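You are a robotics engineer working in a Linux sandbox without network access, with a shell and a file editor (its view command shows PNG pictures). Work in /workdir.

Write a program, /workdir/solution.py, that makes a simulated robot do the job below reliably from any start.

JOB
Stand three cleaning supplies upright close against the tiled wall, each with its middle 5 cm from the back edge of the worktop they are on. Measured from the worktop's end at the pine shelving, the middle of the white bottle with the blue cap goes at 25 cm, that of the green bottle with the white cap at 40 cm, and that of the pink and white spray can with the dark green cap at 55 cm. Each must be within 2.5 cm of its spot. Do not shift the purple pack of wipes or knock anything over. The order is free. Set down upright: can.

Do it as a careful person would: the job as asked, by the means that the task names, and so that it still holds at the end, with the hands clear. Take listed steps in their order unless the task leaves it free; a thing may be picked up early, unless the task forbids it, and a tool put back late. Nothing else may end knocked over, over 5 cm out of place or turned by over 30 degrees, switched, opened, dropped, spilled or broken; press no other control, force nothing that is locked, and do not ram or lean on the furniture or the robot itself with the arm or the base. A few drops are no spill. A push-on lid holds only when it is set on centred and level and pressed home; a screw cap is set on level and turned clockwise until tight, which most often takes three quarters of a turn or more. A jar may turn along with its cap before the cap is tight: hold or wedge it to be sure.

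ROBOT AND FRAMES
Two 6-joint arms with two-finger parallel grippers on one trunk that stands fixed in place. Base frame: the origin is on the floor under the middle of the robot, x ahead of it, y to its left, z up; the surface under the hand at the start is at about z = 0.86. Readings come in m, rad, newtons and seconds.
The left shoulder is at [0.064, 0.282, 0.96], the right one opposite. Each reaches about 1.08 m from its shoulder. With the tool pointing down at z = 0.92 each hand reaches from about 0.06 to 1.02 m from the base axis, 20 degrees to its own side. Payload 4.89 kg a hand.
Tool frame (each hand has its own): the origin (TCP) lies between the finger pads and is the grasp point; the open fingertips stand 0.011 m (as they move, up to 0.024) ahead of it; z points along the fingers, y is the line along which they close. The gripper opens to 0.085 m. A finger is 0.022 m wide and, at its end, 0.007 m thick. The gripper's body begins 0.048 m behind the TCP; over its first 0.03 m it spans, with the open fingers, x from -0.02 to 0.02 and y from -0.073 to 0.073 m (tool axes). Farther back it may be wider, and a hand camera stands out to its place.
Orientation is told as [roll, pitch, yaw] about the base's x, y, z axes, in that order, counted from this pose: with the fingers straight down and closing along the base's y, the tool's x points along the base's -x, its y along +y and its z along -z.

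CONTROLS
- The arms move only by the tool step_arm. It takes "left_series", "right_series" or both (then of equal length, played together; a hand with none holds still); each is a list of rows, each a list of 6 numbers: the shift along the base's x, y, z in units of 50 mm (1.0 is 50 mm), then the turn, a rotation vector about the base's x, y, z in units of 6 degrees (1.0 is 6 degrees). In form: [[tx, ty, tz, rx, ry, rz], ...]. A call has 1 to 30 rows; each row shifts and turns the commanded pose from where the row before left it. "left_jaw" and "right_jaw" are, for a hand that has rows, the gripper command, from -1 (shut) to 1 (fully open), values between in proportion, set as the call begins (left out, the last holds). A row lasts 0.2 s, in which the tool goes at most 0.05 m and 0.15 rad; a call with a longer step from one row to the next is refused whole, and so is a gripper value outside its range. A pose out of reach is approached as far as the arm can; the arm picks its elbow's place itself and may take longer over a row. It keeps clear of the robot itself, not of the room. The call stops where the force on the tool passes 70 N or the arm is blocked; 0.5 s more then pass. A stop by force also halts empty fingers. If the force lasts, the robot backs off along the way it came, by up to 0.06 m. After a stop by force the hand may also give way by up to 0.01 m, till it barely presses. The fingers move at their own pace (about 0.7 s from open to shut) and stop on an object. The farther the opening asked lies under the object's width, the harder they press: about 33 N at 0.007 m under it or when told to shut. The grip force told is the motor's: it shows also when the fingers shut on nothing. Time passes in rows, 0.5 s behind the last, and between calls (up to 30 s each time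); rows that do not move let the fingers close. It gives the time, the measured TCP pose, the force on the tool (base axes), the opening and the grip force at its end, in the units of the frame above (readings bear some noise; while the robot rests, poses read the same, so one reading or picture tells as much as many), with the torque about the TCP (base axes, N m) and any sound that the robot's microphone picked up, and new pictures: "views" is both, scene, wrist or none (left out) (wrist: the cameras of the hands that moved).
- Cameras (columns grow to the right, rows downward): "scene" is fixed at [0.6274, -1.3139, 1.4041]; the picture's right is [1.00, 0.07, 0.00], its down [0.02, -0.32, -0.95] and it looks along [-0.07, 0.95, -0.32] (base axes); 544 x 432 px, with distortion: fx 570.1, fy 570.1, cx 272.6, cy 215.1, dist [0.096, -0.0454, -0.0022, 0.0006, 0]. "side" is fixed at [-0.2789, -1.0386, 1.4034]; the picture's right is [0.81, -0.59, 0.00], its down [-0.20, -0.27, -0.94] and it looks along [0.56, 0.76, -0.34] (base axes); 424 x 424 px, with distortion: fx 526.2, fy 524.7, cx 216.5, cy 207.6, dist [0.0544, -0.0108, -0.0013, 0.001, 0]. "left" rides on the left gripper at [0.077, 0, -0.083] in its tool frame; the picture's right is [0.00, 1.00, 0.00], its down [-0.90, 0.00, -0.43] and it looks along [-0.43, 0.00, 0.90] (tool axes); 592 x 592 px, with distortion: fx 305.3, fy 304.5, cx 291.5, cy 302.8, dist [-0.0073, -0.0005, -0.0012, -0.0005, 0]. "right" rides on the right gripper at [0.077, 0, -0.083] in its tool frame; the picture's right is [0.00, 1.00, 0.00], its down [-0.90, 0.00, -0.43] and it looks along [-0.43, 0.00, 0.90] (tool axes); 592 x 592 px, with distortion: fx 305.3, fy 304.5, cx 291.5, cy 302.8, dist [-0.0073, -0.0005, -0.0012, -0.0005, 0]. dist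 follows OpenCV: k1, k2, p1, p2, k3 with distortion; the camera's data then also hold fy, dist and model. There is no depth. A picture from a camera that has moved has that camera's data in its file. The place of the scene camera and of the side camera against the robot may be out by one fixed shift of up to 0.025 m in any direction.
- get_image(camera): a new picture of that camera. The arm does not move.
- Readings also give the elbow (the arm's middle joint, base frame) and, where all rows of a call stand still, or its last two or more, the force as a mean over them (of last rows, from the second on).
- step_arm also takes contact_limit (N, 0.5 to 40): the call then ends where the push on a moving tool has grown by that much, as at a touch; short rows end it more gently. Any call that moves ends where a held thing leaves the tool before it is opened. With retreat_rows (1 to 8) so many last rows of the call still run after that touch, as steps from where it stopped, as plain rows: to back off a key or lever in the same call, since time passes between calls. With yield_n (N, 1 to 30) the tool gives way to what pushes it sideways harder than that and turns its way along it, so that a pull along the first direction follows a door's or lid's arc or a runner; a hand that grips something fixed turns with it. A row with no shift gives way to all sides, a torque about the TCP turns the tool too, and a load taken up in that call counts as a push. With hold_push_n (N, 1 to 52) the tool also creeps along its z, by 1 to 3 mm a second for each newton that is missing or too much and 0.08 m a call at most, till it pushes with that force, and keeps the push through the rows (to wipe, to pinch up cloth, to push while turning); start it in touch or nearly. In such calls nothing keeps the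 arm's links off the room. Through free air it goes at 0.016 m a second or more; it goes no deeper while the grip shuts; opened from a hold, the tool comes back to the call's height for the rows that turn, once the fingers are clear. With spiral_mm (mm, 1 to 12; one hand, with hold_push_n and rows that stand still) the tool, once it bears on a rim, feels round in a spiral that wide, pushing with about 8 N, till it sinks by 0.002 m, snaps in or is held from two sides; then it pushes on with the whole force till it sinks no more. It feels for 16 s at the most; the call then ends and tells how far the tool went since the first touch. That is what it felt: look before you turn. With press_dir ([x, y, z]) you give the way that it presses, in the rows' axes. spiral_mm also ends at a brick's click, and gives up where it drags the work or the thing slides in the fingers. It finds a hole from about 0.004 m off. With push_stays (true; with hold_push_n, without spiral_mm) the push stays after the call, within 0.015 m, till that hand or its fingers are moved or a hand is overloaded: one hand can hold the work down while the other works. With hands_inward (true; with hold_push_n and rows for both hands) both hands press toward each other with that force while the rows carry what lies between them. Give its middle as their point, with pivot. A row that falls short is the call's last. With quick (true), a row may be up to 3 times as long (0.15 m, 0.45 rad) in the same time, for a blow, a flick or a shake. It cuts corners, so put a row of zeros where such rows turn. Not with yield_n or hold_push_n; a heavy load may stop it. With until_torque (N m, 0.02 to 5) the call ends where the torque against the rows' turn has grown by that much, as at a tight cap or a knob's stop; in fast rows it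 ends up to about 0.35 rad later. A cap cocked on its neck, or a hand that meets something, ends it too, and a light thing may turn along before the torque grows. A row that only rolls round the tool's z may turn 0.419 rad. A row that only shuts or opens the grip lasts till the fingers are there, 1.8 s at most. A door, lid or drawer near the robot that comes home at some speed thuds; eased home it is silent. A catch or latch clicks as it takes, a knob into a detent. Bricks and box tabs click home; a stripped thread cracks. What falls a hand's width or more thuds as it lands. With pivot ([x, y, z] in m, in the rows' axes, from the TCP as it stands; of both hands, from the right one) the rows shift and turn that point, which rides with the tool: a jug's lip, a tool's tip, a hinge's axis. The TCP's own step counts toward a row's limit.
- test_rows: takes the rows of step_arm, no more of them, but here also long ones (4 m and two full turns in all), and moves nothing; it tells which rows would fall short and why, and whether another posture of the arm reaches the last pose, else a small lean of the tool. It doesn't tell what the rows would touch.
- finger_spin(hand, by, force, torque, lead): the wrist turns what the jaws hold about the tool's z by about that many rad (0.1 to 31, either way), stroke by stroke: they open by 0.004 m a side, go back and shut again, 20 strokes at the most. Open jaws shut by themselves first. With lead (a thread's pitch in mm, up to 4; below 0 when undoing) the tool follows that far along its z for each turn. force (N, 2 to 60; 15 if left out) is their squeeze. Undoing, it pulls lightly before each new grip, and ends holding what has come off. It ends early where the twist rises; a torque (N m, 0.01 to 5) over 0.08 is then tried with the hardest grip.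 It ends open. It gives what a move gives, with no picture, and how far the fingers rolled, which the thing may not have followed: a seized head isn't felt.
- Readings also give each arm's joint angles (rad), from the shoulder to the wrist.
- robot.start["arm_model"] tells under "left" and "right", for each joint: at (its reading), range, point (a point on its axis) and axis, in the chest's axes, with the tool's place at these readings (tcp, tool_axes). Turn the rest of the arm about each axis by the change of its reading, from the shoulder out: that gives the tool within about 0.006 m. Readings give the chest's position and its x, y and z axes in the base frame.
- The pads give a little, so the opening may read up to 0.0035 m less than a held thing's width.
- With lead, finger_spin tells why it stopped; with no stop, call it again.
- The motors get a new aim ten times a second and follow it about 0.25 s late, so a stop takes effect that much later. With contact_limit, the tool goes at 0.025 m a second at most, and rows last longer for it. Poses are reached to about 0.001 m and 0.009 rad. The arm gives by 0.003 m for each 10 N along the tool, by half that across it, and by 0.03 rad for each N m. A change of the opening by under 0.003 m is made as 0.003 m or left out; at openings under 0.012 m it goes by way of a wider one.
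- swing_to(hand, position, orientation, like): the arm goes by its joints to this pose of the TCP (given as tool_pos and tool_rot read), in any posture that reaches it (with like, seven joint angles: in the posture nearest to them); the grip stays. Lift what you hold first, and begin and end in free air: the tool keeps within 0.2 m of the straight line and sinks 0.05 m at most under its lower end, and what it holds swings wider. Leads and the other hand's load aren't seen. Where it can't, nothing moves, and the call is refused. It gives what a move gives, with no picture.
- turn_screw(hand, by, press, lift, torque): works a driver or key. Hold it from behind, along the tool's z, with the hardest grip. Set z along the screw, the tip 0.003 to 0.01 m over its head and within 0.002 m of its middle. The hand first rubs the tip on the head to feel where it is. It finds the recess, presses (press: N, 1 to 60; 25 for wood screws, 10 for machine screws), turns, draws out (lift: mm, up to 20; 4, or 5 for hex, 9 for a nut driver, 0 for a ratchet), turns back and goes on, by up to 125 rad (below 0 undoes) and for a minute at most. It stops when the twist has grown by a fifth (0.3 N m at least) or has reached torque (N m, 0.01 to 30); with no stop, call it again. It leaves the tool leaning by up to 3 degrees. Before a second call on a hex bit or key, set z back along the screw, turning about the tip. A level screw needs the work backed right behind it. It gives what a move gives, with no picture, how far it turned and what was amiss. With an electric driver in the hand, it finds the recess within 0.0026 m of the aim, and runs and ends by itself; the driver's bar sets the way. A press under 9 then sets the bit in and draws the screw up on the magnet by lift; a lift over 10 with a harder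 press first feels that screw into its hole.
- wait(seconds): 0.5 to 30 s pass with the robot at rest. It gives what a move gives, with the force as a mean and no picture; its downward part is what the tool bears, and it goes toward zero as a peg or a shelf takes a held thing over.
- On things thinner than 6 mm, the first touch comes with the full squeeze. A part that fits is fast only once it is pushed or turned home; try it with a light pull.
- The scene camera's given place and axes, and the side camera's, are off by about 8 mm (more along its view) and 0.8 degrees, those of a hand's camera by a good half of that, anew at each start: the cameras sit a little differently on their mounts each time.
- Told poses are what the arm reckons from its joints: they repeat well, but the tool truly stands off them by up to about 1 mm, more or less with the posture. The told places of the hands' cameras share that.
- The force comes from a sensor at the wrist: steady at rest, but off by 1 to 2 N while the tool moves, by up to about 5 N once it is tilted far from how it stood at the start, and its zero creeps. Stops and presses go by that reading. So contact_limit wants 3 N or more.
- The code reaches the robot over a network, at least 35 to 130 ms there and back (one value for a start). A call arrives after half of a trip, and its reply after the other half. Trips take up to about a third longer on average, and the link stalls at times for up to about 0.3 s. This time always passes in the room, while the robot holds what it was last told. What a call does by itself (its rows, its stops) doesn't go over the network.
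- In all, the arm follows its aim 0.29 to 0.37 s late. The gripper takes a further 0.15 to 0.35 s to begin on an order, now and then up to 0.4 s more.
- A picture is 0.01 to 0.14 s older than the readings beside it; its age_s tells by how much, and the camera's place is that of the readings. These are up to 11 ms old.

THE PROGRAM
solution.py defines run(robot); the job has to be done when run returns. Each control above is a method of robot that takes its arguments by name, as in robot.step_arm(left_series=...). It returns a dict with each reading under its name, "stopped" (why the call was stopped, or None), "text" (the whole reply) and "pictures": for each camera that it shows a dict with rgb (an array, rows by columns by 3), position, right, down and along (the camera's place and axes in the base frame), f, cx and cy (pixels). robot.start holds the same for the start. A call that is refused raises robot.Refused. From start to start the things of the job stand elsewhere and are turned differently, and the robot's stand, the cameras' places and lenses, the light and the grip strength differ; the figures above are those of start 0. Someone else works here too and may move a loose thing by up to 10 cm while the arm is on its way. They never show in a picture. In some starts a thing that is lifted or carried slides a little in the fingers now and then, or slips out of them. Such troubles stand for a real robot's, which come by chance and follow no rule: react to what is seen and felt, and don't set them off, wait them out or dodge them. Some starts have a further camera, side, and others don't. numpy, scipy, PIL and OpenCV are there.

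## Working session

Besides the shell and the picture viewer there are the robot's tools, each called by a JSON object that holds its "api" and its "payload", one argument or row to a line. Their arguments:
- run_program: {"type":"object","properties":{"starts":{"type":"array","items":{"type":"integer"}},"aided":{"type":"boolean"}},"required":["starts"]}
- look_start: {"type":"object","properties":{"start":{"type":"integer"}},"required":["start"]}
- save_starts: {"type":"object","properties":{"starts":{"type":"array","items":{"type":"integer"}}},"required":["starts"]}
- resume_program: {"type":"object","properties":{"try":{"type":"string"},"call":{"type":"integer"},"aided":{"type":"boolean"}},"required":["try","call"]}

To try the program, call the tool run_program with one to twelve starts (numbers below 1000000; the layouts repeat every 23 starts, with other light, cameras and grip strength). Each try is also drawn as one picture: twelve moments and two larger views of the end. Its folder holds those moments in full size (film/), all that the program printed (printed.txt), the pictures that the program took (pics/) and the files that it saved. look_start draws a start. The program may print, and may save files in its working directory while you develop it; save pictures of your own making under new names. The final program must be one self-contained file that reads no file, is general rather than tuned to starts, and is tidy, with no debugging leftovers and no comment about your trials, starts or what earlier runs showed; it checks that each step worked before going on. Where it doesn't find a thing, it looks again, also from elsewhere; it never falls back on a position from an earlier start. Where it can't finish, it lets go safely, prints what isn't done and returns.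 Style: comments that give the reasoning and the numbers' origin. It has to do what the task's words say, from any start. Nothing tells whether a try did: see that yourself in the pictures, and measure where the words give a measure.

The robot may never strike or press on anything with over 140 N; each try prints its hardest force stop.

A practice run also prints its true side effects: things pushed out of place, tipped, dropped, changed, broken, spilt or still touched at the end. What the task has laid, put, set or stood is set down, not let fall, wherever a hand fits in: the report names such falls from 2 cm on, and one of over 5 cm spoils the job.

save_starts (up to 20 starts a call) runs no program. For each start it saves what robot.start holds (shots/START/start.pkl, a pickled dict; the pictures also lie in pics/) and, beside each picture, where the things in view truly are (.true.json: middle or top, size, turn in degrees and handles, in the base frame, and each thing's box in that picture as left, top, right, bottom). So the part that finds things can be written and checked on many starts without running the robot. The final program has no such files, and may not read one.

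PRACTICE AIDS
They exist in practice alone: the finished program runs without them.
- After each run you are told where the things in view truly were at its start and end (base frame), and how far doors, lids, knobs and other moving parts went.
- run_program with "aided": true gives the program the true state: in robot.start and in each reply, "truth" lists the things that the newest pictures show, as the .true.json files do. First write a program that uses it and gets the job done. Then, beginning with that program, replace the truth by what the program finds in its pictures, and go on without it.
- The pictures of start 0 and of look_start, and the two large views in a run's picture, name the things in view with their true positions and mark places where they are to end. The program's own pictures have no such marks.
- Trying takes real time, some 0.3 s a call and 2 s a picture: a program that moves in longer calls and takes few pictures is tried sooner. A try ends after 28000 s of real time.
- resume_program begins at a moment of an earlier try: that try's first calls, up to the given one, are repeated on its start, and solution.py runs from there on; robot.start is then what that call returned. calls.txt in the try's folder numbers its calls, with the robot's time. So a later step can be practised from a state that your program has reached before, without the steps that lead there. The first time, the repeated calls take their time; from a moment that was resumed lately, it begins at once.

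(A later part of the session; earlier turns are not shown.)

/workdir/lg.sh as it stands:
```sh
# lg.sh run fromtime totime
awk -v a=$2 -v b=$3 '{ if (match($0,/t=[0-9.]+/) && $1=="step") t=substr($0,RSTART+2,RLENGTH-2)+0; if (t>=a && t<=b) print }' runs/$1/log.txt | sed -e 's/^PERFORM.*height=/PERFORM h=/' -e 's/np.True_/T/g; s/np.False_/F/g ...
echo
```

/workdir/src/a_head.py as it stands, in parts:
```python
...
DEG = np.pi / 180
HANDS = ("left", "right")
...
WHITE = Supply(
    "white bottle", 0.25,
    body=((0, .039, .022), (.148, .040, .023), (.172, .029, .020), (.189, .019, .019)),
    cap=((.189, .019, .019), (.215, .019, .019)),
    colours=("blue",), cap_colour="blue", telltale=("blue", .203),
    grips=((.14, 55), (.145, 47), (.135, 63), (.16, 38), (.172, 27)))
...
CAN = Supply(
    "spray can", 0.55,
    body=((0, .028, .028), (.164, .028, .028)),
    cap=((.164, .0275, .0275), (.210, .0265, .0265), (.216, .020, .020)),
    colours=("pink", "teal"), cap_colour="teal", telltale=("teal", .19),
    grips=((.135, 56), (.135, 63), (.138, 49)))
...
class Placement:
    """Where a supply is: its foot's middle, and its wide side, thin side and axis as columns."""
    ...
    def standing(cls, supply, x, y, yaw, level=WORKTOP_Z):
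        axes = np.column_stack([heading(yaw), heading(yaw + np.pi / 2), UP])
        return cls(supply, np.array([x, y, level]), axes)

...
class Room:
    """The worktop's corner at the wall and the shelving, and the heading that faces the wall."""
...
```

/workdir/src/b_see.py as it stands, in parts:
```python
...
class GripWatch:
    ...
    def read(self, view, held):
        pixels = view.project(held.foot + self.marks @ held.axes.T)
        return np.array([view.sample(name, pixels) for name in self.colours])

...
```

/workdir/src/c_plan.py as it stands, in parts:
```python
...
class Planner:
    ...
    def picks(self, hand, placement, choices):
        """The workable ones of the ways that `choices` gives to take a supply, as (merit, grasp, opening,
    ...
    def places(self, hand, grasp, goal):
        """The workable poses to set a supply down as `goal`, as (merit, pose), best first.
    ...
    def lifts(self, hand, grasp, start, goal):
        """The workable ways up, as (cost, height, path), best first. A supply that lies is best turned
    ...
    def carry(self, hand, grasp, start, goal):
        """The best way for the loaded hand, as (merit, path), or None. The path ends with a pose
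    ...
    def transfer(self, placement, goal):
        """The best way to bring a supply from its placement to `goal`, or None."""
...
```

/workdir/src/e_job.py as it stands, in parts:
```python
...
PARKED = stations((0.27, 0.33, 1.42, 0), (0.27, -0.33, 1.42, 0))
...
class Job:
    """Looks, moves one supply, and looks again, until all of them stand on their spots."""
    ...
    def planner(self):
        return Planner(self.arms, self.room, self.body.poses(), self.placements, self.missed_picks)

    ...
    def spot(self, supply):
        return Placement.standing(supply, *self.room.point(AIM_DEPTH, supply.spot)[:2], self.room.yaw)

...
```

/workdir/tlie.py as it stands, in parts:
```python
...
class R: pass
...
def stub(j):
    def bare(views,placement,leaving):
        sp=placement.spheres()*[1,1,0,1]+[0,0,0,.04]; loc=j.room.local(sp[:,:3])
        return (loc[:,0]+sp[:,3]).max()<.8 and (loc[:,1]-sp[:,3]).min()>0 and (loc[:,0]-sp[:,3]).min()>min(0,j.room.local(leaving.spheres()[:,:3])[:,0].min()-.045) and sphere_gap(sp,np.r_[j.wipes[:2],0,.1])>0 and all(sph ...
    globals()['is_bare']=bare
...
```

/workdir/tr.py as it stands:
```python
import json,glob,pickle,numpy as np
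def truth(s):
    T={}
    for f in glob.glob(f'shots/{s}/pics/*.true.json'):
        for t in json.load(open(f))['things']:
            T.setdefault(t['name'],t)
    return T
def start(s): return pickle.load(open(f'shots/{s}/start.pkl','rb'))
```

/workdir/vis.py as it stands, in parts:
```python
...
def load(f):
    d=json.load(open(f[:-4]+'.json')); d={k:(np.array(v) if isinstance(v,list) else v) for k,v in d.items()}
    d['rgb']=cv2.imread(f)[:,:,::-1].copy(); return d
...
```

```bash
cd /workdir; sh lg.sh 015_start126 130 520 | grep -v -E "0\.27, -?0\.3[23]|0\.36, |0\.361, |0\.57[0-9], " | cut -c1-200 | head -120
```

```text
SURVEY 4 [('white', [0.44, 0.381, 0.96], -1, T, '', 89, 0.62), ('green', [0.83, -0.055, 0.883], -49, F, '', 0, 0.55), ('spray', [0.324, -0.036, 0.96], 0, T, '', 90, 0.58)]
PERFORM h=0.1, back=0.004, tilt=np.float64(1.7802358370342162), across_wide=True) left
l t=146.9 [0.83, -0.056, 1.03, 0.334, -0.856] w 0.0853 F [-2.0, 0.8, 0.0] pic22 |  refit [0.8281, -0.0565, 0.883] -49 1 0.32 |  refit [0.8301, -0.0552, 0.883] -50 5 0.49
l t=151.7 [0.83, -0.055, 0.937, 0.213, -0.865] w 0.0853 F [-1.8, 0.4, 0.7] {'cl': 6}  pic23 |  refit [0.8295, -0.057, 0.883] -49 1 0.23 |  refit [0.8307, -0.0562, 0.883] -50 6 0.45
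l t=154.8 [0.831, -0.056, 0.887, 0.209, -0.865] w 0.0853 F [-1.6, 0.3, -0.3] {'cl': 6} 
l t=157.1 [0.831, -0.056, 0.887, 0.209, -0.865] w 0.0775 F [-2.2, 0.6, -0.6] {'left_jaw': -1.0}  pic24
l t=158.7 [0.831, -0.056, 0.912, 0.204, -0.864] w 0.0775 F [-1.6, 0.2, -4.1] pic25 |  watch False 0.1 0.004 102
l t=161.2 [0.832, -0.056, 1.032, 0.334, -0.864] w 0.0775 F [-1.3, 1.4, -3.5] pic26 |  watch False 0.1 0.004 102
l t=164.9 [0.67, 0.024, 1.03, 0.294, -0.06] w 0.0775 F [-0.9, 0.7, -3.1] pic27 |  watch False 0.1 0.004 102
l t=168.8 [0.511, 0.104, 1.025, 0.25, 0.761] w 0.0775 F [-0.5, -0.2, -3.5] pic28 |  watch False 0.1 0.004 102
l t=172.5 [0.35, 0.184, 1.022, 0.208, 1.56] w 0.0775 F [-1.3, -0.4, -3.0] pic29 |  watch False 0.1 0.004 102
l t=178.3 [0.351, 0.184, 0.912, 0.213, 1.568] w 0.0775 F [-0.4, -0.3, -2.8] {'cl': 5}  pic30 |  watch False 0.1 0.004 102
l t=183.2 [0.351, 0.184, 0.887, 0.211, 1.568] w 0.0775 F [-0.3, -0.7, -2.7] {'cl': 4} stopped in row 19 (left hand) CONTACT pic31 |  watch False 0.1 0.004 102
l t=186.0 [0.351, 0.184, 0.887, 0.211, 1.568] w 0.0853 F [-0.5, -0.5, 0.8] {'left_jaw': 1.0} 
l t=189.1 [0.351, 0.184, 1.03, 0.209, 1.567] w 0.0853 F [-0.5, -1.1, -0.3]
l t=196.6 [0.57, 0.165, 1.26, 0.384, 0.005] w 0.0853 F [-1.9, 0.7, 0.5]
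r t=199.7 [0.568, -0.225, 1.26, 0.381, -0.004] w 0.0853 F [0.0, 1.3, 1.0] pic32 pic33
SURVEY 4 [('white', [0.44, 0.381, 0.96], -2, T, '', 90, 0.62), ('green', [0.352, 0.183, 0.889], 92, F, '', 11, 0.64), ('spray', [0.325, -0.035, 0.96], 0, T, '', 90, 0.59)]
PERFORM h=0.1, back=0.004, tilt=np.float64(0.9075712110370514), across_wide=True) right
r t=218.7 [0.352, 0.182, 1.029, -0.468, 1.613] w 0.0853 F [-0.5, -0.2, -0.8] pic36 |  refit [0.3546, 0.1819, 0.8889] 92 1 0.53 |  refit [0.3532, 0.1819, 0.8889] 93 5 0.58
r t=223.3 [0.353, 0.181, 0.942, -0.471, 1.612] w 0.0853 F [-0.3, 0.7, -0.3] {'cl': 6}  pic37 |  refit [0.2888, 0.171, 0.8889] 92 1 0.64 |  refit [0.353, 0.182, 0.8889] 93 6 0.39
r t=225.4 [0.353, 0.181, 0.942, -0.471, 1.612] w 0.0853 F [-0.2, 0.7, -0.7] {'right_jaw': 1.0} 
r t=230.5 [0.354, 0.181, 1.135, 0.307, 1.612] w 0.0853 F [0.3, 0.5, 1.1]
r t=234.8 [0.269, -0.33, 1.42, -0.005, 0.002] w 0.0853 F [0.1, 0.3, 0.2]
l t=238.0 [0.57, 0.166, 1.26, 0.375, 0.006] w 0.0853 F [-1.6, 0.6, 0.8]
r t=241.1 [0.568, -0.225, 1.26, 0.384, -0.005] w 0.0853 F [0.1, 1.1, 0.2] pic38 pic39
l t=243.8 [0.359, 0.2, 1.37, 0.005, -0.002] w 0.0853 F [-1.0, -0.6, -0.3]
SURVEY 5 [('white', [0.44, 0.381, 0.96], -2, T, '', 89, 0.62), ('green', [0.285, 0.175, 0.883], 92, F, '', 0, 0.64), ('spray', [0.324, -0.036, 0.96], 0, T, '', 90, 0.61)]
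PERFORM h=0.1, back=0.004, tilt=np.float64(0.9075712110370514), across_wide=True) right
r t=261.1 [0.286, 0.176, 1.03, -0.667, 1.606] w 0.0853 F [-1.2, 0.4, -1.4] pic42 |  refit [0.2863, 0.1742, 0.883] 92 1 0.54 |  refit [0.2863, 0.1748, 0.883] 93 6 0.64
r t=265.9 [0.286, 0.174, 0.938, -0.66, 1.607] w 0.0853 F [-1.0, 0.6, -1.1] {'cl': 6}  pic43 |  refit [0.2893, 0.1736, 0.883] 92 1 0.61 |  refit [0.2864, 0.1748, 0.883] 91 7 0.6
r t=269.0 [0.286, 0.175, 0.888, -0.658, 1.606] w 0.0853 F [-1.0, 0.4, -0.9] {'cl': 6} 
r t=271.5 [0.286, 0.175, 0.888, -0.663, 1.606] w 0.0772 F [-0.7, 0.4, -0.2] {'right_jaw': -1.0}  pic44
r t=273.2 [0.286, 0.175, 0.912, -0.663, 1.606] w 0.0772 F [-0.1, 1.1, -5.4] pic45 |  watch False 0.1 0.004 52
r t=276.7 [0.286, 0.175, 1.003, 0.122, 1.607] w 0.0772 F [0.3, 0.5, -2.7] pic46 |  watch False 0.1 0.004 52
r t=279.8 [0.286, 0.175, 1.083, 0.805, 1.604] w 0.0 F [0.6, -0.2, 2.9] {} stopped in row 9 (right hand) LEFT
r t=281.6 [0.286, 0.175, 1.083, 0.804, 1.606] w 0.0 F [0.6, 0.0, 2.9] {'right_jaw': -1.0} 
r t=284.1 [0.286, 0.175, 1.135, 0.806, 1.603] w 0.0 F [0.8, 0.0, 2.3]
l t=294.7 [0.57, 0.166, 1.261, 0.384, -0.001] w 0.0853 F [-2.7, 0.7, 0.0]
r t=297.8 [0.568, -0.225, 1.26, 0.386, 0.0] w 0.0853 F [0.1, 1.2, 0.0] pic47 pic48
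SURVEY 4 [('white', [0.44, 0.381, 0.96], -3, T, '', 89, 0.61), ('green', [0.286, 0.244, 0.883], 86, F, '', 0, 0.59), ('spray', [0.324, -0.036, 0.96], 0, T, '', 90, 0.58)]
PERFORM h=0.1, back=0.004, tilt=np.float64(0.9075712110370514), across_wide=True) right
r t=316.6 [0.286, 0.244, 1.03, 0.339, 1.507] w 0.0853 F [0.5, 0.0, 1.6] pic51 |  refit [0.2911, 0.2728, 0.883] 86 1 0.3 |  refit [0.2854, 0.2437, 0.883] 85 5 0.43
r t=318.7 [0.286, 0.244, 1.03, 0.339, 1.505] w 0.0853 F [0.6, -0.4, 1.4] {'right_jaw': 1.0} 
r t=321.6 [0.286, 0.244, 1.135, 0.339, 1.505] w 0.0853 F [0.2, 0.1, 1.0]
r t=326.3 [0.269, -0.329, 1.419, -0.0, -0.002] w 0.0853 F [-0.1, 0.8, 0.4]
l t=329.6 [0.57, 0.166, 1.26, 0.38, 0.003] w 0.0853 F [-0.9, 0.3, 0.0]
r t=332.6 [0.569, -0.224, 1.261, 0.381, 0.002] w 0.0853 F [0.0, 1.3, 0.2] pic52 pic53
r t=337.9 [0.359, -0.251, 1.369, 0.004, -0.003] w 0.0853 F [0.6, 0.6, 0.5] pic54 pic55
SURVEY 5 [('white', [0.44, 0.381, 0.96], 177, T, '', 90, 0.55), ('green', [0.285, 0.244, 0.883], 85, F, '', 0, 0.42), ('spray', [0.324, -0.036, 0.96], 0, T, '', 90, 0.58)]
PERFORM h=0.1, back=0.004, tilt=np.float64(0.9075712110370514), across_wide=True) right
r t=353.6 [0.286, 0.244, 1.03, 0.338, 1.48] w 0.0853 F [0.3, 0.4, 1.1] pic56 |  refit [0.2893, 0.2661, 0.883] 85 1 0.3 |  refit [0.2858, 0.2434, 0.883] 85 6 0.36
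r t=358.7 [0.286, 0.244, 0.937, -0.663, 1.486] w 0.0853 F [-1.4, 0.2, -0.9] {'cl': 6}  pic57 |  refit [0.2858, 0.2416, 0.883] 85 1 0.58 |  refit [0.2859, 0.2434, 0.883] 84 7 0.37
r t=361.9 [0.287, 0.243, 0.887, -0.663, 1.486] w 0.0853 F [-1.4, 0.0, -0.8] {'cl': 6} 
r t=364.3 [0.287, 0.243, 0.887, -0.661, 1.486] w 0.0772 F [-1.1, -0.4, -0.6] {'right_jaw': -1.0}  pic58
r t=366.0 [0.287, 0.243, 0.912, -0.661, 1.486] w 0.0772 F [-1.0, 0.5, -5.0] pic59 |  watch False 0.1 0.004 52
r t=369.2 [0.287, 0.243, 1.004, 0.124, 1.484] w 0.0367 F [-0.3, -0.3, 0.6] {} stopped in row 12 (right hand) LEFT
r t=371.1 [0.287, 0.243, 1.004, 0.124, 1.484] w 0.0 F [-0.3, 0.2, 0.7] {'right_jaw': -1.0} 
r t=374.2 [0.287, 0.243, 1.135, 0.336, 1.482] w 0.0 F [0.6, -0.4, 0.5]
l t=384.8 [0.57, 0.165, 1.26, 0.384, 0.002] w 0.0853 F [-1.6, 0.1, -0.5]
r t=387.9 [0.568, -0.224, 1.26, 0.382, 0.002] w 0.0853 F [0.3, 1.0, 0.6] pic60 pic61
l t=399.3 [0.269, 0.33, 1.42, 0.002, -0.0] w 0.0853 F [-0.4, -0.7, -0.5]
SURVEY 4 [('white', [0.44, 0.381, 0.96], -2, T, '', 90, 0.6), ('green', [0.271, 0.268, 0.883], 93, F, '', 0, 0.6), ('spray', [0.324, -0.035, 0.96], 0, T, '', 90, 0.58)]
PERFORM h=0.1, back=0.004, tilt=np.float64(0.9075712110370514), across_wide=True) right
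r t=407.2 [0.271, 0.269, 1.029, 0.331, 1.623] w 0.0853 F [0.1, 0.2, 1.7] pic64 |  refit [0.2728, 0.2861, 0.883] 93 1 0.33 |  refit [0.2697, 0.2682, 0.883] 91 5 0.43
r t=412.2 [0.27, 0.269, 0.938, -0.663, 1.624] w 0.0853 F [-0.9, 0.3, -1.3] {'cl': 6}  pic65 |  refit [0.2732, 0.2667, 0.883] 93 1 0.62 |  refit [0.2719, 0.2684, 0.883] 93 6 0.45
r t=415.3 [0.272, 0.268, 0.887, -0.663, 1.624] w 0.0853 F [-0.9, 0.3, -1.0] {'cl': 6} 
r t=417.8 [0.272, 0.268, 0.887, -0.663, 1.624] w 0.0772 F [-1.0, 0.4, -0.6] {'right_jaw': -1.0}  pic66
r t=419.5 [0.272, 0.268, 0.912, -0.661, 1.624] w 0.0772 F [-1.3, 0.4, -4.9] pic67 |  watch False 0.1 0.004 52
r t=423.2 [0.272, 0.268, 1.004, 0.122, 1.623] w 0.0772 F [-0.2, 0.2, -2.7] pic68 |  watch False 0.1 0.004 52
r t=426.0 [0.272, 0.268, 1.05, 0.519, 1.624] w 0.015 F [0.7, -0.2, 1.2] {} stopped in row 6 (right hand) LEFT
r t=427.9 [0.272, 0.269, 1.05, 0.519, 1.624] w 0.0 F [0.6, -0.5, 1.4] {'right_jaw': -1.0} 
r t=430.3 [0.272, 0.268, 1.135, 0.519, 1.624] w 0.0 F [0.1, -0.1, 1.4]
r t=435.0 [0.271, -0.33, 1.421, -0.0, -0.004] w 0.0 F [0.2, 0.5, -0.1]
r t=437.7 [0.271, -0.33, 1.421, -0.0, -0.004] w 0.0853 F [-0.2, 0.7, -0.4] {'right_jaw': 1.0} 
r t=444.1 [0.569, -0.225, 1.26, 0.381, -0.001] w 0.0853 F [-0.1, 1.6, 0.7] pic69 pic70
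SURVEY 4 [('white', [0.44, 0.381, 0.96], -3, T, '', 89, 0.61), ('green', [0.274, 0.336, 0.891], 88, F, '', 6, 0.58), ('spray', [0.325, -0.036, 0.96], 0, T, '', 90, 0.57)]
PERFORM h=0.1, back=0.004, tilt=np.float64(1.361356816555577), across_wide=True) right
r t=465.9 [0.275, 0.335, 1.03, -0.094, 1.553] w 0.0853 F [0.3, 0.0, -0.1] pic73 |  refit [0.2761, 0.3362, 0.8913] 88 1 0.42 |  refit [0.275, 0.3359, 0.8913] 89 5 0.49
r t=470.4 [0.275, 0.336, 0.945, -0.101, 1.552] w 0.0853 F [-0.1, 0.6, 0.1] {'cl': 6}  pic74 |  refit [0.2765, 0.3357, 0.8913] 88 1 0.42 |  refit [0.2751, 0.3357, 0.8913] 89 6 0.46
r t=473.4 [0.276, 0.335, 0.895, -0.094, 1.553] w 0.0853 F [-0.4, 0.0, 0.5] {'cl': 6} 
r t=475.9 [0.276, 0.335, 0.895, -0.094, 1.553] w 0.0775 F [-0.3, -0.8, 0.3] {'right_jaw': -1.0}  pic75
r t=477.6 [0.275, 0.335, 0.92, -0.093, 1.553] w 0.0775 F [-0.1, 0.3, -3.2] pic76 |  watch False 0.1 0.004 78
r t=479.7 [0.275, 0.334, 1.026, -0.092, 1.553] w 0.0666 F [0.2, -0.1, -0.5] {} stopped in row 6 (right hand) LEFT
r t=481.6 [0.276, 0.334, 1.026, -0.092, 1.553] w 0.0 F [0.0, 0.0, -0.7] {'right_jaw': -1.0} 
r t=483.8 [0.275, 0.334, 1.109, -0.096, 1.553] w 0.0 F [-0.2, -0.4, -0.3]
r t=486.8 [0.275, 0.334, 1.109, -0.092, 1.553] w 0.0847 F [-0.2, 0.3, 0.2] {'right_jaw': 1.0} 
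SURVEY 0 []
```

```bash
cd /workdir; python3 tslides.py runs/000 | cut -c1-420; grep -h "held thing left" runs/*/log.txt | cut -c1-140
```

```text
009_start46 g120(26s) | w140(9s) OUT@9 z1.14 | s135(26s) h157,b9,t55@2
011_start46 g120(6s) OUT@6 z1.12 | g120(10s) OUT@10 z1.12 | w145(24s) | s135(24s) | g140(4s) OUT@4 z1.13 | g140(21s)
011_start49 
011_start55 g65W(66s) h62,b3,t113@4 h61,b7,t119@9 h59,b10,t124@13 h61,b6,t119@19 h62,b2,t114@31 h62,b5,t118@36 h63,b0,t113@46 h61,b9,t113@62 | g115W(29s) | s135(28s) h196,b9,t54@4 | w140(37s) h156,b17,t56@19 h238,b-6,t89@33
011_start57 g125(23s) h140,b14,t51@2 h141,b20,t57@5 h149,b19,t52@15 OUT@23 z1.11 | g120(22s) h145,b12,t56@2 | s135(27s) | w172(28s)
012_start72 w100W(35s) | g120(24s) | s135(26s)
012_start78 g100W(25s) | g100W(30s) | s135(25s) | w140(28s)
012_start80 g125(24s) | s135(27s) | w140(28s)
012_start81 g120(27s) | s135(27s) | w145W(28s)
012_start82 s135(7s) OUT@7 z1.14 | s135(32s) h222,b-4,t49@5 h222,b0,t54@23 | g125(2s) | g125(2s) | g125(29s) | w145W(13s) OUT@13 z1.14 | w140W(20s)
012_start86 s135(25s) | g125(27s)
013_start105 s135(27s) | w145W(4s) h171,b5,t47@3 OUT@4 z1.05 h195,b6,t47@6 h215,b10,t49@9 | g120W(13s) OUT@13 z1.12 | g100W(36s) h93,b22,t53@19 h92,b29,t48@21 h93,b30,t43@23 h102,b28,t35@25 h101,b31,t28@27 | g100W(28s)
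013_start106 g120W(30s) | s135(36s) h142,b13,t51@14 h193,b3,t49@24 | w140(24s)
013_start109 s135(25s) | g120W(26s) | w140(34s) h144,b19,t56@12 h141,b11,t56@31
013_start111 s135(28s) | g125(27s) | w140(30s)
013_start113 w140(24s) | s135(27s) h162,b13,t57@2 | g120W(27s)
013_start114 g125(26s) | s135(24s) | w172(15s) h194,b8,t20@2 OUT@15 z1.19 | w100W(17s) OUT@17 z1.00 | w100W(5s) OUT@5 z1.15
013_start92 g120(28s) | w140(34s) h168,b11,t56@2 h191,b11,t57@4 h194,b55,t48@7 h207,b45,t34@9 | s135(25s)
013_start94 g120(24s) | s135(28s) h157,b10,t56@2 | w140(30s)
013_start97 s138(28s) | g120(28s) | w160(25s)
013_start98 g125(24s) | s138(24s) | w140(32s) h140,b17,t57@16
014_start115 g120(11s) | g100W(34s) | s135(7s) | s100W(41s) | w140(8s) | w145(22s)
014_start116 g120(8s) | s135(8s) | s135(27s) | w140(9s) | w100W(39s)
014_start119 g120(5s) OUT@5 z1.11 | g112W(42s) | w140(8s) | w140(11s) OUT@11 z1.14 | s135(11s) | s135(28s)
014_start122 g125(7s) OUT@7 z1.12 | g112(39s) | s138(5s) | s100W(36s) h107,b10,t52@19 | w140(8s) | w100(6s) OUT@6 z1.02 | w100(15s) OUT@15 z1.10 | w140(33s) h151,b9,t55@22
014_start123 g120(11s) | g125(23s) | s135(9s) | s135(32s) h144,b11,t55@15 | w140(8s) | w140(27s)
014_start125 g125(12s) | s135(8s) | s135(30s) | w140(14s) | w100W(38s)
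015_start126 g120(9s) | g25W(6s) | g100W(29s) | g100W(8s) OUT@8 z1.08 | g100W(5s) OUT@5 z1.00 | g100W(8s) OUT@8 z1.05 | g100W(4s) OUT@4 z1.03
015_start127 g120(11s) | s135(9s) | w145W(24s) | w145(29s) | w140(23s) | w140(15s) | w145(14s) | w145(21s) | w140(15s) | w145(14s) | w145(21s) | w140(14s)
015_start130 w140(6s) OUT@6 z1.14 | w25W(6s) | w100W(2s) OUT@2 z0.93 | w100W(30s) | w100W(18s) OUT@18 z1.10 | w112W(20s) OUT@20 z1.23 | w100W(28s) h109,b6,t88@8 | w100W(4s) OUT@4 z0.94 | w100W(4s) OUT@4 z0.96 | w100W(8s) OUT@8 z1.04 | s135(9s) | g125(2s) OUT@2 z1.11 | g125(29s)
015_start131 g125(12s) | g200W(6s) | g112W(35s) | w145(9s) | w60(6s) | w100(27s) | w112(33s) | g200W(6s) | g112W(28s) | g100W(34s) | s135(10s) | s25W(6s) | s100W(29s) | s100W(35s)
  step r t=126.5 [0.803, 0.141, 1.137, 0.96, 0.293] w 0.0241 F [-1.6, 0.3, 0.0] {} stopped in row 5 (right hand): the held thing left the to
  step r t=55.5 [0.414, 0.029, 1.118, 0.956, -0.011] w 0.03 F [-0.8, 0.3, -0.5] {} stopped in row 5 (right hand): the held thing left the to
  step r t=114.4 [0.684, 0.006, 1.117, 0.957, 0.053] w 0.03 F [-1.2, 0.3, -0.2] {} stopped in row 8 (right hand): the held thing left the to
  step r t=302.2 [0.689, -0.013, 1.13, 0.644, -0.101] w 0.0172 F [-0.9, 0.3, -1.3] {} stopped in row 7 (right hand): the held thing left the
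  step r t=73.4 [0.88, -0.006, 1.106, 0.918, -0.008] w 0.034 F [0.0, 1.2, -0.9] {'contact_limit': 5} stopped in row 4 (right hand): the held
  step l t=56.8 [0.43, 0.08, 1.135, 0.974, 0.254] w 0.0 F [-2.8, 0.1, -0.9] {} stopped in row 8 (left hand): the held thing left the tool; t
  step l t=388.4 [0.854, 0.343, 1.14, 0.82, 0.525] w 0.0284 F [-1.9, 0.0, -0.6] {} stopped in row 8 (left hand): the held thing left the too
  step l t=206.7 [0.527, 0.53, 1.055, 0.817, 1.508] w 0.0487 F [-1.1, 0.7, 0.9] {} stopped in row 4 (left hand): the held thing left the too
  step l t=340.5 [0.848, 0.199, 1.116, 0.961, 0.035] w 0.0293 F [2.6, -0.3, 4.1] {} stopped in row 8 (left hand): the held thing left the to
  step l t=193.3 [0.855, 0.196, 1.189, 0.335, -0.004] w 0.0189 F [-0.6, 0.0, -0.2] {} stopped in row 8 (left hand): the held thing left the 
  step l t=307.8 [0.324, 0.011, 1.151, -0.658, 1.577] w 0.0444 F [0.4, -1.9, -0.9] {} stopped in row 11 (left hand): the held thing left the
  step r t=56.0 [0.847, 0.096, 1.115, 0.955, 0.525] w 0.0244 F [-1.4, -0.6, -0.1] {} stopped in row 24 (right hand): the held thing left the
  step r t=258.6 [0.866, 0.052, 1.136, 0.96, 0.429] w 0.002 F [-2.1, -1.0, -0.7] {} stopped in row 7 (right hand): the held thing left the t
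  step l t=59.6 [0.743, 0.114, 1.119, 0.452, 1.053] w 0.0279 F [0.5, 0.5, -0.8] {} stopped in row 30 (left hand): the held thing left the to
  step l t=492.0 [0.436, -0.138, 1.019, 0.099, -2.889] w 0.0343 F [-0.5, 0.1, -0.2] {} stopped in row 14 (left hand): the held thing left th
  step l t=559.0 [0.459, -0.115, 1.1, 0.916, -2.177] w 0.0 F [-0.4, 0.0, 0.2] {} stopped in row 12 (left hand): the held thing left the tool
  step r t=279.8 [0.286, 0.175, 1.083, 0.805, 1.604] w 0.0 F [0.6, -0.2, 2.9] {} stopped in row 9 (right hand): the held thing left the tool
  step r t=369.2 [0.287, 0.243, 1.004, 0.124, 1.484] w 0.0367 F [-0.3, -0.3, 0.6] {} stopped in row 12 (right hand): the held thing left the
  step r t=426.0 [0.272, 0.268, 1.05, 0.519, 1.624] w 0.015 F [0.7, -0.2, 1.2] {} stopped in row 6 (right hand): the held thing left the too
  step r t=479.7 [0.275, 0.334, 1.026, -0.092, 1.553] w 0.0666 F [0.2, -0.1, -0.5] {} stopped in row 6 (right hand): the held thing left the
  step r t=57.0 [0.801, -0.132, 1.136, 0.96, -0.171] w 0.0125 F [1.9, 1.2, -1.5] {} stopped in row 7 (right hand): the held thing left the t
  step l t=159.9 [0.702, -0.166, 0.926, 0.005, -1.299] w 0.0398 F [-0.1, 1.3, 19.6] {} stopped in row 4 (left hand): the held thing left the
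  step l t=161.3 [0.704, -0.166, 0.929, 0.0, -1.297] w 0.0 F [0.3, -0.9, 1.5] {'left_jaw': -1.0} stopped in row 4 (left hand): the held thin
  step r t=304.8 [0.835, 0.092, 1.096, 0.91, 0.576] w 0.0175 F [2.0, 1.2, 0.3] {} stopped in row 7 (right hand): the held thing left the too
  step l t=377.2 [0.688, 0.036, 1.225, 0.801, 0.256] w 0.0647 F [1.6, 1.3, -1.0] {} stopped in row 7 (left hand): the held thing left the to
  step r t=504.4 [0.352, 0.14, 0.943, -0.401, 1.556] w 0.0289 F [-0.2, 0.2, -0.9] {} stopped in row 5 (right hand): the held thing left the 
  step r t=560.5 [0.343, 0.14, 0.963, -0.223, 1.623] w 0.0566 F [-0.1, 0.5, -0.8] {} stopped in row 7 (right hand): the held thing left the 
  step r t=618.2 [0.345, 0.143, 1.043, 0.454, 1.599] w 0.0647 F [0.6, 0.2, 0.5] {} stopped in row 5 (right hand): the held thing left the to
  step l t=728.6 [0.257, -0.116, 1.108, 0.82, -0.069] w 0.0273 F [0.9, 0.6, -0.4] {} stopped in row 8 (left hand): the held thing left the t
```

```bash
cd /workdir; python3 - <<'E'
import json,glob
for s in (3,9,26,32):
    for f in glob.glob(f'shots/{s}/**/*scene*.true.json',recursive=True):
        d=json.load(open(f))
        T=d if isinstance(d,list) else d.get('things',d)
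        for t in T:
            n=t.get('name') if isinstance(t,dict) else t
            if any(k in str(n) for k in('cream','washing-up l','freshener')): print(s,t if isinstance(t,dict) else (t,T[t]))
E
ls runs/015_start126 runs/015_start126/film | head -40; head -c 1500 runs/015_start126/calls.txt
```

```text
3 {'name': 'cream cleaner', 'centre': [0.118, 0.122, 0.82], 'size': [0.08, 0.046, 0.205], 'yaw': -20.0, 'tilt': 90, 'foot_top_z': [0.796, 0.843], 'box': [350, 324, 430, 400]}
3 {'name': 'washing-up liquid', 'centre': [0.397, 0.0, 0.972], 'size': [0.078, 0.05, 0.225], 'yaw': 0.0, 'tilt': 0, 'foot_top_z': [0.86, 1.085], 'box': [306, 207, 340, 264]}
3 {'name': 'air freshener can', 'centre': [0.383, 0.151, 0.957], 'size': [0.057, 0.057, 0.195], 'yaw': -107.0, 'tilt': 0, 'foot_top_z': [0.86, 1.055], 'box': [282, 283, 310, 313]}
9 {'name': 'cream cleaner', 'centre': [0.318, 0.048, 0.963], 'size': [0.08, 0.046, 0.205], 'yaw': 0.0, 'tilt': 0, 'foot_top_z': [0.86, 1.065], 'box': [180, 96, 212, 166]}
9 {'name': 'washing-up liquid', 'centre': [0.853, -0.149, 0.885], 'size': [0.078, 0.05, 0.225], 'yaw': 150.0, 'tilt': 90, 'foot_top_z': [0.858, 0.912], 'box': [356, 177, 410, 228]}
9 {'name': 'air freshener can', 'centre': [0.442, -0.351, 0.957], 'size': [0.057, 0.057, 0.195], 'yaw': -45.0, 'tilt': 0, 'foot_top_z': [0.86, 1.055], 'box': [199, 184, 229, 253]}
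9 {'name': 'cream cleaner flip lid', 'centre': [0.318, 0.048, 1.07], 'handles': [[0.318, 0.026, 1.067]], 'moves': 'turns', 'axis': [-1.0, 0.0, 0.0], 'pivot': [0.318, 0.068, 1.067], 'now': -0.0, 'shut_open': [0.0, 150.0], 'box': [185, 89, 200, 98]}
26 {'name': 'cream cleaner', 'centre': [0.118, 0.122, 0.82], 'size': [0.08, 0.046, 0.205], 'yaw': -20.0, 'tilt': 90, 'foot_top_z': [0.796, 0.843], 'box': [330, 357, 420, 413]}
26 {'name': 'washing-up liquid', 'centre': [0.397, 0.0, 0.972], 'size': [0.078, 0.05, 0.225], 'yaw': 0.0, 'tilt': 0, 'foot_top_z': [0.86, 1.085], 'box': [299, 217, 333, 282]}
26 {'name': 'air freshener can', 'centre': [0.383, 0.151, 0.957], 'size': [0.057, 0.057, 0.195], 'yaw': -107.0, 'tilt': 0, 'foot_top_z': [0.86, 1.055], 'box': [266, 291, 293, 329]}
32 {'name': 'cream cleaner', 'centre': [0.318, 0.048, 0.963], 'size': [0.08, 0.046, 0.205], 'yaw': 0.0, 'tilt': 0, 'foot_top_z': [0.86, 1.065], 'box': [170, 162, 196, 197]}
32 {'name': 'washing-up liquid', 'centre': [0.853, -0.149, 0.885], 'size': [0.078, 0.05, 0.225], 'yaw': 150.0, 'tilt': 90, 'foot_top_z': [0.858, 0.912], 'box': [325, 169, 350, 211]}
32 {'name': 'air freshener can', 'centre': [0.442, -0.351, 0.957], 'size': [0.057, 0.057, 0.195], 'yaw': -45.0, 'tilt': 0, 'foot_top_z': [0.86, 1.055], 'box': [239, 217, 258, 260]}
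32 {'name': 'cream cleaner flip lid', 'centre': [0.318, 0.048, 1.07], 'handles': [[0.318, 0.026, 1.067]], 'moves': 'turns', 'axis': [-1.0, 0.0, 0.0], 'pivot': [0.318, 0.068, 1.067], 'now': -0.0, 'shut_open': [0.0, 150.0]}
runs/015_start126:
calls.txt
film
film.png
log.txt
pics
pics.pkl
printed.txt
solution.py

runs/015_start126/film:
00_0s.png
01_28s.png
02_57s.png
03_87s.png
04_110s.png
05_147s.png
06_178s.png
07_223s.png
08_269s.png
09_335s.png
10_399s.png
11_487s.png
1 1.9 s step_arm
2 4.5 s step_arm
3 4.6 s get_image
4 4.8 s get_image
5 7.8 s step_arm
6 10.4 s step_arm
7 10.5 s get_image
8 12.1 s get_image
9 15.3 s step_arm
10 16.8 s step_arm
11 16.9 s get_image
12 17.0 s get_image
13 19.6 s step_arm
14 22.0 s step_arm
15 22.1 s get_image
16 22.3 s get_image
17 27.9 s step_arm
18 29.9 s step_arm
19 39.4 s step_arm
20 39.5 s get_image
21 43.7 s step_arm
22 43.8 s get_image
23 47.9 s step_arm
24 50.5 s step_arm
25 50.6 s get_image
26 57.3 s step_arm
27 59.8 s step_arm
28 61.7 s step_arm
29 64.1 s step_arm
30 68.8 s step_arm
31 72.1 s step_arm
32 75.2 s step_arm
33 75.3 s get_image
34 75.4 s get_image
35 78.0 s step_arm
36 80.4 s step_arm
37 80.5 s get_image
38 80.7 s get_image
39 87.0 s step_arm
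40 89.1 s step_arm
41 96.6 s step_arm
42 96.7 s get_image
43 101.1 s step_arm
44 101.2 s get_image
45 104.2 s step_arm
46 106.7 s step_arm
47 106.8 s get_image
48 110.2 s step_arm
49 112.5 s step_arm
50 115.5 s step_arm
51 120.6 s step_arm
52 123.9 s step_arm
53 127.0 s step_arm
54 127.1 s get_image
55 127.2 s get_image
56 129.7 s step_arm
57 132.2 s step_arm
58 132.3 s get_image
59 132.4 s get_image
60 138.2 s step_arm
61 140.3 s step_arm
62 146.9 s step_arm
63 147.0 s get_image
64 151.7 s step_arm
65 151.8 s get_image
66 154.8 s step_arm
67 157.1 s step_arm
68 157.2 s get_image
69 158.7 s step_arm
70 158.8 s get_image
71 161.2 s step_arm
72 161.3 s get_image
73 164.9 s step_arm
74 165.0 s get_image
75 168.8 s step_arm
76 168.9 s get_image
77 172.
```

```bash
cd /workdir; cat tplan.py; cat tlie.py; cat tjob.py | head -50; sh lg.sh 015_start127 100 700 | grep -E "SURVEY|PERFORM" | cut -c1-220
```

```text
import sys,time
exec(open('src/a_head.py').read()+open('src/c_plan.py').read())
from tr import *; from ds import true_placement
exec(open("src/e_job.py").read().split("class Job")[0]); PARK=PARKED
for s in map(int,sys.argv[1:]):
    T=truth(s); st=start(s); w=T['kitchen unit worktop']['top']; room=Room(w[0]+.4,w[1]+.65,0)
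    pl={u:true_placement(globals(),u,T) for u in SUPPLIES}
    arms={h:Arm(st,h) for h in HANDS}
    todo=list(SUPPLIES)
    while todo:
        P=Planner(arms,room,PARK,pl); t0=time.time()
        r=[(P.transfer(pl[u],Placement.standing(u,*room.point(.054,u.spot)[:2],0)),u) for u in todo]; ok=[x for x in r if x[0]]
        if not ok: print(s,'FAIL',[u.name for u in todo]); break
        t,u=max(ok,key=lambda x:x[0].merit); dt=time.time()-t0; pick=t.entry[-1]
        m,path=P.carry(t.hand,t.grasp,pick,t.goal); place=path[-1]; lift=path[:3]; path=path[2:-2]
        out=P.way_out(t.hand,place,u)
        print(s,u.name[:5],t.hand[0],'h%d t%d w%d yaw %d op%d e%s pl %d n%d lift %.2f m %.3f gaps %.3f %.3f out %s %.3f %.0fs'%(t.grasp.height*1e3,t.grasp.tilt/DEG,t.grasp.across_wide,pick[4]/DEG,t.opening*1e3,'UB'[int(abs(t.entry[0][:2]-pick[:2]).max()>.01)],place[4]/DEG,len(path),lift[-1][2]-lift[0][2],t.merit,P.gap(t.hand,t.entry,t.opening,ignore=u,landing=True),P.gap(t.hand,path,t.grasp.width,t.grasp,u),'UB'[int(abs(out[1][-1][:2]-place[:2]).max()>.01)],out[0],dt),*[x[1].name[:5] for x in r if not x[0]])
        pl[u]=t.goal; todo.remove(u)
"""offline: can a supply that lies at a random place be brought to its spot?  tlie.py first last"""
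import sys,time
src=''.join(open('src/%s.py'%f).read() for f in 'a_head b_see c_plan d_body e_job'.split())
src=src.replace("        return min(AMPLE_GAP, *gaps)","        self.last=np.round(gaps,3)\n        return min(AMPLE_GAP, *gaps)").replace("            return min(room.min(), -0.001)","            self.last=('reach',room.min().round(3),room.argmin(),len(room),np.abs(np.diff(angles, axis=0)).max(initial=0).round(2))\n            return min(room.min(), -0.001)")
exec(src)
np.set_printoptions(linewidth=200,suppress=True,legacy='1.25')
from tr import *; from ds import true_placement
class R: pass
def case(k):
    rng=np.random.default_rng(abs(k)); s=int(rng.integers(23))
    if k==-1: s=0
    if k==-9: s=9
    if k==-116: s=1
    if k==-119: s=4
    T=truth(s); w=T['kitchen unit worktop']['top']; r=R(); r.start=start(s)
    j=Job(r); j.room=Room(w[0]+.4,w[1]+.65,0); j.placements={u:true_placement(globals(),u,T) for u in SUPPLIES}
    j.body.poses=lambda:dict(PARKED); j.wipes=np.array(T['pack of floor wipes']['centre'])
    if k==-9: return j,GREEN,s
    if k==-116:
        j.placements[GREEN]=Placement.lying(GREEN,.774,.19,-14*DEG); return j,GREEN,s
    if k==-119:
        j.placements[GREEN]=Placement.standing(GREEN,1.003,-.054,-77*DEG); j.placements[WHITE]=Placement.lying(WHITE,.917,-.074,-42*DEG); return j,WHITE,s
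    if k==-1:
        j.placements[GREEN]=j.spot(GREEN); j.placements[WHITE]=Placement.lying(WHITE,.787,-.045,-121*DEG); return j,WHITE,s
    u=SUPPLIES[rng.integers(3)]
    for v in SUPPLIES:
        if rng.random()<.5 or not j.placements[v].upright: j.placements[v]=j.spot(v)
    while True:
        p=Placement.lying(u,*j.room.point(rng.uniform(.06,.75),rng.uniform(.12,.72))[:2],rng.uniform(-np.pi,np.pi)); sp=p.spheres(); loc=with_radii(j.room.local(sp[:,:3]),sp[:,3])
        if min(sphere_gap(sp,j.placements[v].spheres()) for v in SUPPLIES if v is not u)>0 and min(box_gap(loc,*b) for b in Planner.SOLIDS)>0: break
    j.placements[u]=p; return j,u,s
def stub(j):
    def bare(views,placement,leaving):
        sp=placement.spheres()*[1,1,0,1]+[0,0,0,.04]; loc=j.room.local(sp[:,:3])
        return (loc[:,0]+sp[:,3]).max()<.8 and (loc[:,1]-sp[:,3]).min()>0 and (loc[:,0]-sp[:,3]).min()>min(0,j.room.local(leaving.spheres()[:,:3])[:,0].min()-.045) and sphere_gap(sp,np.r_[j.wipes[:2],0,.1])>0 and all(sphere_gap(p.spheres()*[1,1,0,1],sp)>-.02 for p in j.placements.values() if p.supply is not leaving.supply)
    globals()['is_bare']=bare
if __name__=='__main__':
  ks=range(int(sys.argv[1]),int(sys.argv[2])) if sys.argv[1]!='k' else map(int,sys.argv[2:])
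  for k in ks:
    j,u,s=case(k); stub(j); p=j.placements[u]; t0=time.time(); out=[]
    head='%d L%d bk%.2f %s d%.2f a%.2f y%d others %s:'%(k,s,j.room.x,u.name[:5],*j.room.local(p.at(.11))[:2],p.yaw/DEG,[v.name[0] for v in SUPPLIES if j.room.off_spot(j.placements[v])<.02])
    for n in range(6):
        t=j.next_transfer()
        if not t: break
        g=t.grasp; j.placements[g.supply]=t.goal
        out.append('%s%s(h%d t%d)%s'%(g.supply.name[0],t.hand[0].upper(),g.height*1e3,g.tilt/DEG,'' if j.room.off_spot(t.goal)<.02 else '>stop' if t.goal.upright else '>DRAG(%.2f %.2f)'%tuple(j.room.local(t.goal.middle)[:2]) if t.dragged else '>lie%d'%(t.goal.yaw/DEG)))
        if j.room.off_spot(j.placements[u])<.02: break
    print('ok  ' if j.room.off_spot(j.placements[u])<.02 else 'FAIL',head,*out,'%.0fs'%(time.time()-t0),flush=True)
"""offline: stations and next_transfer with true placements"""
import sys,time
exec(''.join(open('src/%s.py'%f).read() for f in 'a_head b_see c_plan d_body e_job'.split()))
from tr import *; from ds import true_placement
class R: pass
for s in map(int,sys.argv[1:]):
    T=truth(s); st=start(s); w=T['kitchen unit worktop']['top']; r=R(); r.start=st
    j=Job(r); j.room=Room(w[0]+.4,w[1]+.65,0); j.placements={u:true_placement(globals(),u,T) for u in SUPPLIES}
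    cur=j.body.poses(); j.body.poses=lambda:dict(cur); out=[]
    for name,poses,blind in (('up',{h:shifted(p,.09*UP) for h,p in cur.items()},1),('front',IN_FRONT,1),('lookup',LOOKING_UP,1),('park',PARKED,1),('near',j.over_worktop(),0),('front',IN_FRONT,0),('park',PARKED,0),('back',LOOKING_BACK,0),('far',j.over_worktop(.4,.75),0),('park',PARKED,0)):
        for h in HANDS:
            P=j.planner(); rt=[cur[h],poses[h]] if blind else P.route(h,cur[h],poses[h])
            g=rt and P.gap(h,rt)
            if not rt or g<.02 or len(rt)>2: out.append('%s.%s:%s'%(name,h[0],rt and '%d/%.3f'%(len(rt),g)))
            if rt: cur[h]=poses[h]
    print(s,j.room.x,round(j.room.y,3),*out)
SURVEY 5 [('white', [0.552, 0.404, 0.96], -4, T, '', 90, 0.58), ('spray', [0.822, 0.181, 0.96], 0, T, '', 90, 0.62)]
PERFORM h=0.145, back=0.004, tilt=0.8203047484373349, across_wide=True) left
SURVEY 5 [('white', [0.4, 0.096, 0.96], 111, T, '', 90, 0.65), ('spray', [0.822, 0.181, 0.96], 0, T, '', 90, 0.61)]
PERFORM h=0.145, back=0.01, tilt=0.8203047484373349, across_wide=False) left
SURVEY 5 [('white', [0.401, 0.246, 0.96], 57, T, '', 90, 0.67), ('spray', [0.822, 0.18, 0.96], 0, T, '', 90, 0.62)]
PERFORM h=0.14, back=0.01, tilt=0.9599310885968813, across_wide=False) left
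SURVEY 5 [('white', [0.4, 0.02, 0.96], 0, T, '', 90, 0.62), ('spray', [0.822, 0.181, 0.96], 0, T, '', 90, 0.62)]
PERFORM h=0.14, back=0.01, tilt=0.9599310885968813, across_wide=False) left
SURVEY 5 [('white', [0.401, 0.096, 0.96], 1, T, '', 90, 0.67), ('spray', [0.822, 0.181, 0.96], 0, T, '', 90, 0.62)]
PERFORM h=0.145, back=0.01, tilt=0.8203047484373349, across_wide=False) left
SURVEY 5 [('white', [0.402, 0.171, 0.96], 1, T, '', 90, 0.67), ('spray', [0.822, 0.181, 0.96], 0, T, '', 90, 0.61)]
PERFORM h=0.145, back=0.01, tilt=0.8203047484373349, across_wide=False) left
SURVEY 5 [('white', [0.403, 0.021, 0.96], 0, T, '', 90, 0.62), ('spray', [0.822, 0.181, 0.96], 0, T, '', 90, 0.62)]
PERFORM h=0.14, back=0.01, tilt=0.9599310885968813, across_wide=False) left
```

```bash
cd /workdir; grep -E "ROOM" runs/015_start127/log.txt | cut -c1-200; cat runs/015_start127/printed.txt | head -30; cat > t127.py <<'E'
import sys; sys.argv=['x','k']
exec(open('tlie.py').read())
T=truth(12); w=T['kitchen unit worktop']['top']; r=R(); r.start=start(12)
j=Job(r); j.room=Room(w[0]+.4,w[1]+.65,0); print(j.room)
j.placements={WHITE:Placement.standing(WHITE,.4,.096,0),CAN:Placement.standing(CAN,.822,.181,0)}
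j.body.poses=lambda:dict(PARKED); j.wipes=np.array(T['pack of floor wipes']['centre']); stub(j)
P=j.planner()
for u in (WHITE,CAN):
    p=j.placements[u]
    for h in HANDS:
        pk=P.picks(h,p,grasp_choices); print(u.name,h,len(pk),[(round(m,3),int(g.height*1e3),int(g.tilt/DEG),int(e[-1][4]/DEG)) for m,g,o,e in pk[:8]])
        for m,g,o,e in pk[:3]:
            print('   places',[(round(a,3),int(b[4]/DEG)) for a,b in P.places(h,g,j.spot(u))],'lifts',[(round(c,3),hh) for c,hh,_ in P.lifts(h,g,e[-1],j.spot(u))], P.carry(h,g,e[-1],j.spot(u)) is not None)
    print(P.transfer(p,j.spot(u)))
E
python3 t127.py
```

```text
ROOM Room(x=np.float64(1.040454050515294), y=np.float64(0.4470285196973461), yaw=np.float64(0.0023279232478409444)) {'left': (array([ 0.0003172 , -0.00534729,  0.00440442]), array([-0.00176111, -0.001
room 1.040 0.447 0.1
green r h120 t55 w0 yaw 0 op85 ->[0.05 0.4 ] 
  DROP d0.15 a0.51
spray r h135 t56 w0 yaw 0 op85 ->[0.05 0.55] 
  DROP d0.24 a0.29
white l h145 t47 w1 yaw 85 op85 ->[0.64 0.35] 
white l h145 t47 w0 yaw -68 op85 ->[0.64 0.2 ] 
white l h140 t55 w0 yaw 57 op85 ->[0.64 0.42] 
white l h140 t55 w0 yaw 0 op85 ->[0.64 0.35] 
white l h145 t47 w0 yaw 1 op85 ->[0.64 0.27] 
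white l h145 t47 w0 yaw 1 op85 ->[0.64 0.42] 
white l h140 t55 w0 yaw 0 op85 ->[0.64 0.35] 
white l h145 t47 w0 yaw 2 op85 ->[0.64 0.27] 
white l h145 t47 w0 yaw 1 op85 ->[0.64 0.42] 
white l h140 t55 w0 yaw 1 op85 ->[0.64 0.35] 
Not done: the white bottle stands 600 mm from its spot.
Not done: the green bottle was not found.
Not done: the spray can stands 331 mm from its spot.
clock 964 real 1232 pics 146
Room(x=1.041, y=0.447, yaw=0)
white bottle left 96 [(0.024, 140, 55, 0), (0.019, 135, 63, 0), (0.019, 145, 47, 0), (0.019, 140, 55, 0), (0.018, 135, 63, 9), (0.016, 140, 55, 9), (0.014, 135, 63, 0), (0.014, 145, 47, 0)]
   places [] lifts [(0.007, 0.135), (0.013, 0.265)] False
   places [] lifts [(0.007, 0.135), (0.013, 0.265)] False
   places [] lifts [(0.007, 0.135), (0.013, 0.265)] False
white bottle right 124 [(0.026, 135, 63, 0), (0.024, 140, 55, 0), (0.021, 135, 63, 0), (0.019, 145, 47, 0), (0.019, 140, 55, 0), (0.016, 140, 55, -9), (0.016, 140, 55, 9), (0.015, 135, 63, -9)]
   places [] lifts [(0.007, 0.135), (0.013, 0.265)] False
   places [] lifts [(0.007, 0.135), (0.013, 0.265)] False
   places [] lifts [(0.007, 0.135), (0.013, 0.265)] False
Transfer(hand='left', grasp=Grasp(supply=Supply(name='white bottle', spot=0.25, body=((0, 0.039, 0.022), (0.148, 0.04, 0.023), (0.172, 0.029, 0.02), (0.189, 0.019, 0.019)), cap=((0.189, 0.019, 0.019), (0.215, 0.019, 0.019)), colours=('blue',), cap_colour='blue', telltale=('blue', 0.203), grips=((0.14, 55), (0.145, 47), (0.135, 63), (0.16, 38), (0.172, 27))), height=0.16, back=0.01, tilt=0.6632251157578453, across_wide=False), opening=0.085, entry=[array([0.39      , 0.096     , 1.135     , 0.66322512, 0.        ]), array([0.39      , 0.096     , 1.0775    , 0.66322512, 0.        ]), array([0.39      , 0.096     , 1.02      ,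 0.66322512, 0.        ])], goal=Placement(supply=Supply(name='white bottle', spot=0.25, body=((0, 0.039, 0.022), (0.148, 0.04, 0.023), (0.172, 0.029, 0.02), (0.189, 0.019, 0.019)), cap=((0.189, 0.019, 0.019), (0.215, 0.019, 0.019)), colours=('blue',), cap_colour='blue', telltale=('blue', 0.203), grips=((0.14, 55), (0.145, 47), (0.135, 63), (0.16, 38), (0.172, 27))), foot=array([0.987, 0.197, 0.86 ]), axes=array([[ 0.76604444, -0.64278761,  0.        ],
       [ 0.64278761,  0.76604444, -0.        ],
       [ 0.        ,  0.        ,  1.        ]])), merit=0.0028105416584731577, dragged=False)
spray can left 24 [(0.018, 135, 56, 59), (0.017, 138, 49, 40), (0.016, 138, 49, 0), (0.016, 138, 49, 59), (0.015, 138, 49, 20), (0.013, 135, 56, 59), (0.012, 138, 49, 40), (0.012, 135, 56, 40)]
   places [(0.006, -50)] lifts [(0.007, 0.135), (0.013, 0.265)] True
   places [] lifts [(0.007, 0.135), (0.013, 0.265)] False
   places [] lifts [(0.007, 0.135), (0.013, 0.265)] False
spray can right 26 [(0.018, 135, 56, 59), (0.017, 138, 49, 40), (0.016, 138, 49, 0), (0.016, 138, 49, 59), (0.015, 138, 49, 20), (0.013, 135, 56, 59), (0.012, 138, 49, 40), (0.012, 135, 56, 40)]
   places [(0.027, -29), (0.015, -20)] lifts [(0.007, 0.135), (0.013, 0.265)] True
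   places [(0.02, -29)] lifts [(0.007, 0.135), (0.013, 0.265)] True
   places [(0.02, -29)] lifts [(0.007, 0.135)] True
Transfer(hand='right', grasp=Grasp(supply=Supply(name='spray can', spot=0.55, body=((0, 0.028, 0.028), (0.164, 0.028, 0.028)), cap=((0.164, 0.0275, 0.0275), (0.21, 0.0265, 0.0265), (0.216, 0.02, 0.02)), colours=('pink', 'teal'), cap_colour='teal', telltale=('teal', 0.19), grips=((0.135, 56), (0.135, 63), (0.138, 49))), height=0.135, back=0.01, tilt=0.9773843811168246, across_wide=False), opening=0.085, entry=[array([0.817     , 0.17233975, 1.135     , 0.97738438, 1.04719755]), array([0.817     , 0.17233975, 1.065     , 0.97738438, 1.04719755]), array([0.817     , 0.17233975, 0.995     , 0.97738438, 1.04719755])], goal=Placement(supply=Supply(name='spray can', spot=0.55, body=((0, 0.028, 0.028), (0.164, 0.028, 0.028)), cap=((0.164, 0.0275, 0.0275), (0.21, 0.0265, 0.0265), (0.216, 0.02, 0.02)), colours=('pink', 'teal'), cap_colour='teal', telltale=('teal', 0.19), grips=((0.135, 56), (0.135, 63), (0.138, 49))), foot=array([ 0.987, -0.103,  0.86 ]), axes=array([[ 0.8660254,  0.5      ,  0.       ],
       [-0.5      ,  0.8660254,  0.       ],
       [ 0.       ,  0.       ,  1.       ]])), merit=0.058963255789818855, dragged=False)
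```

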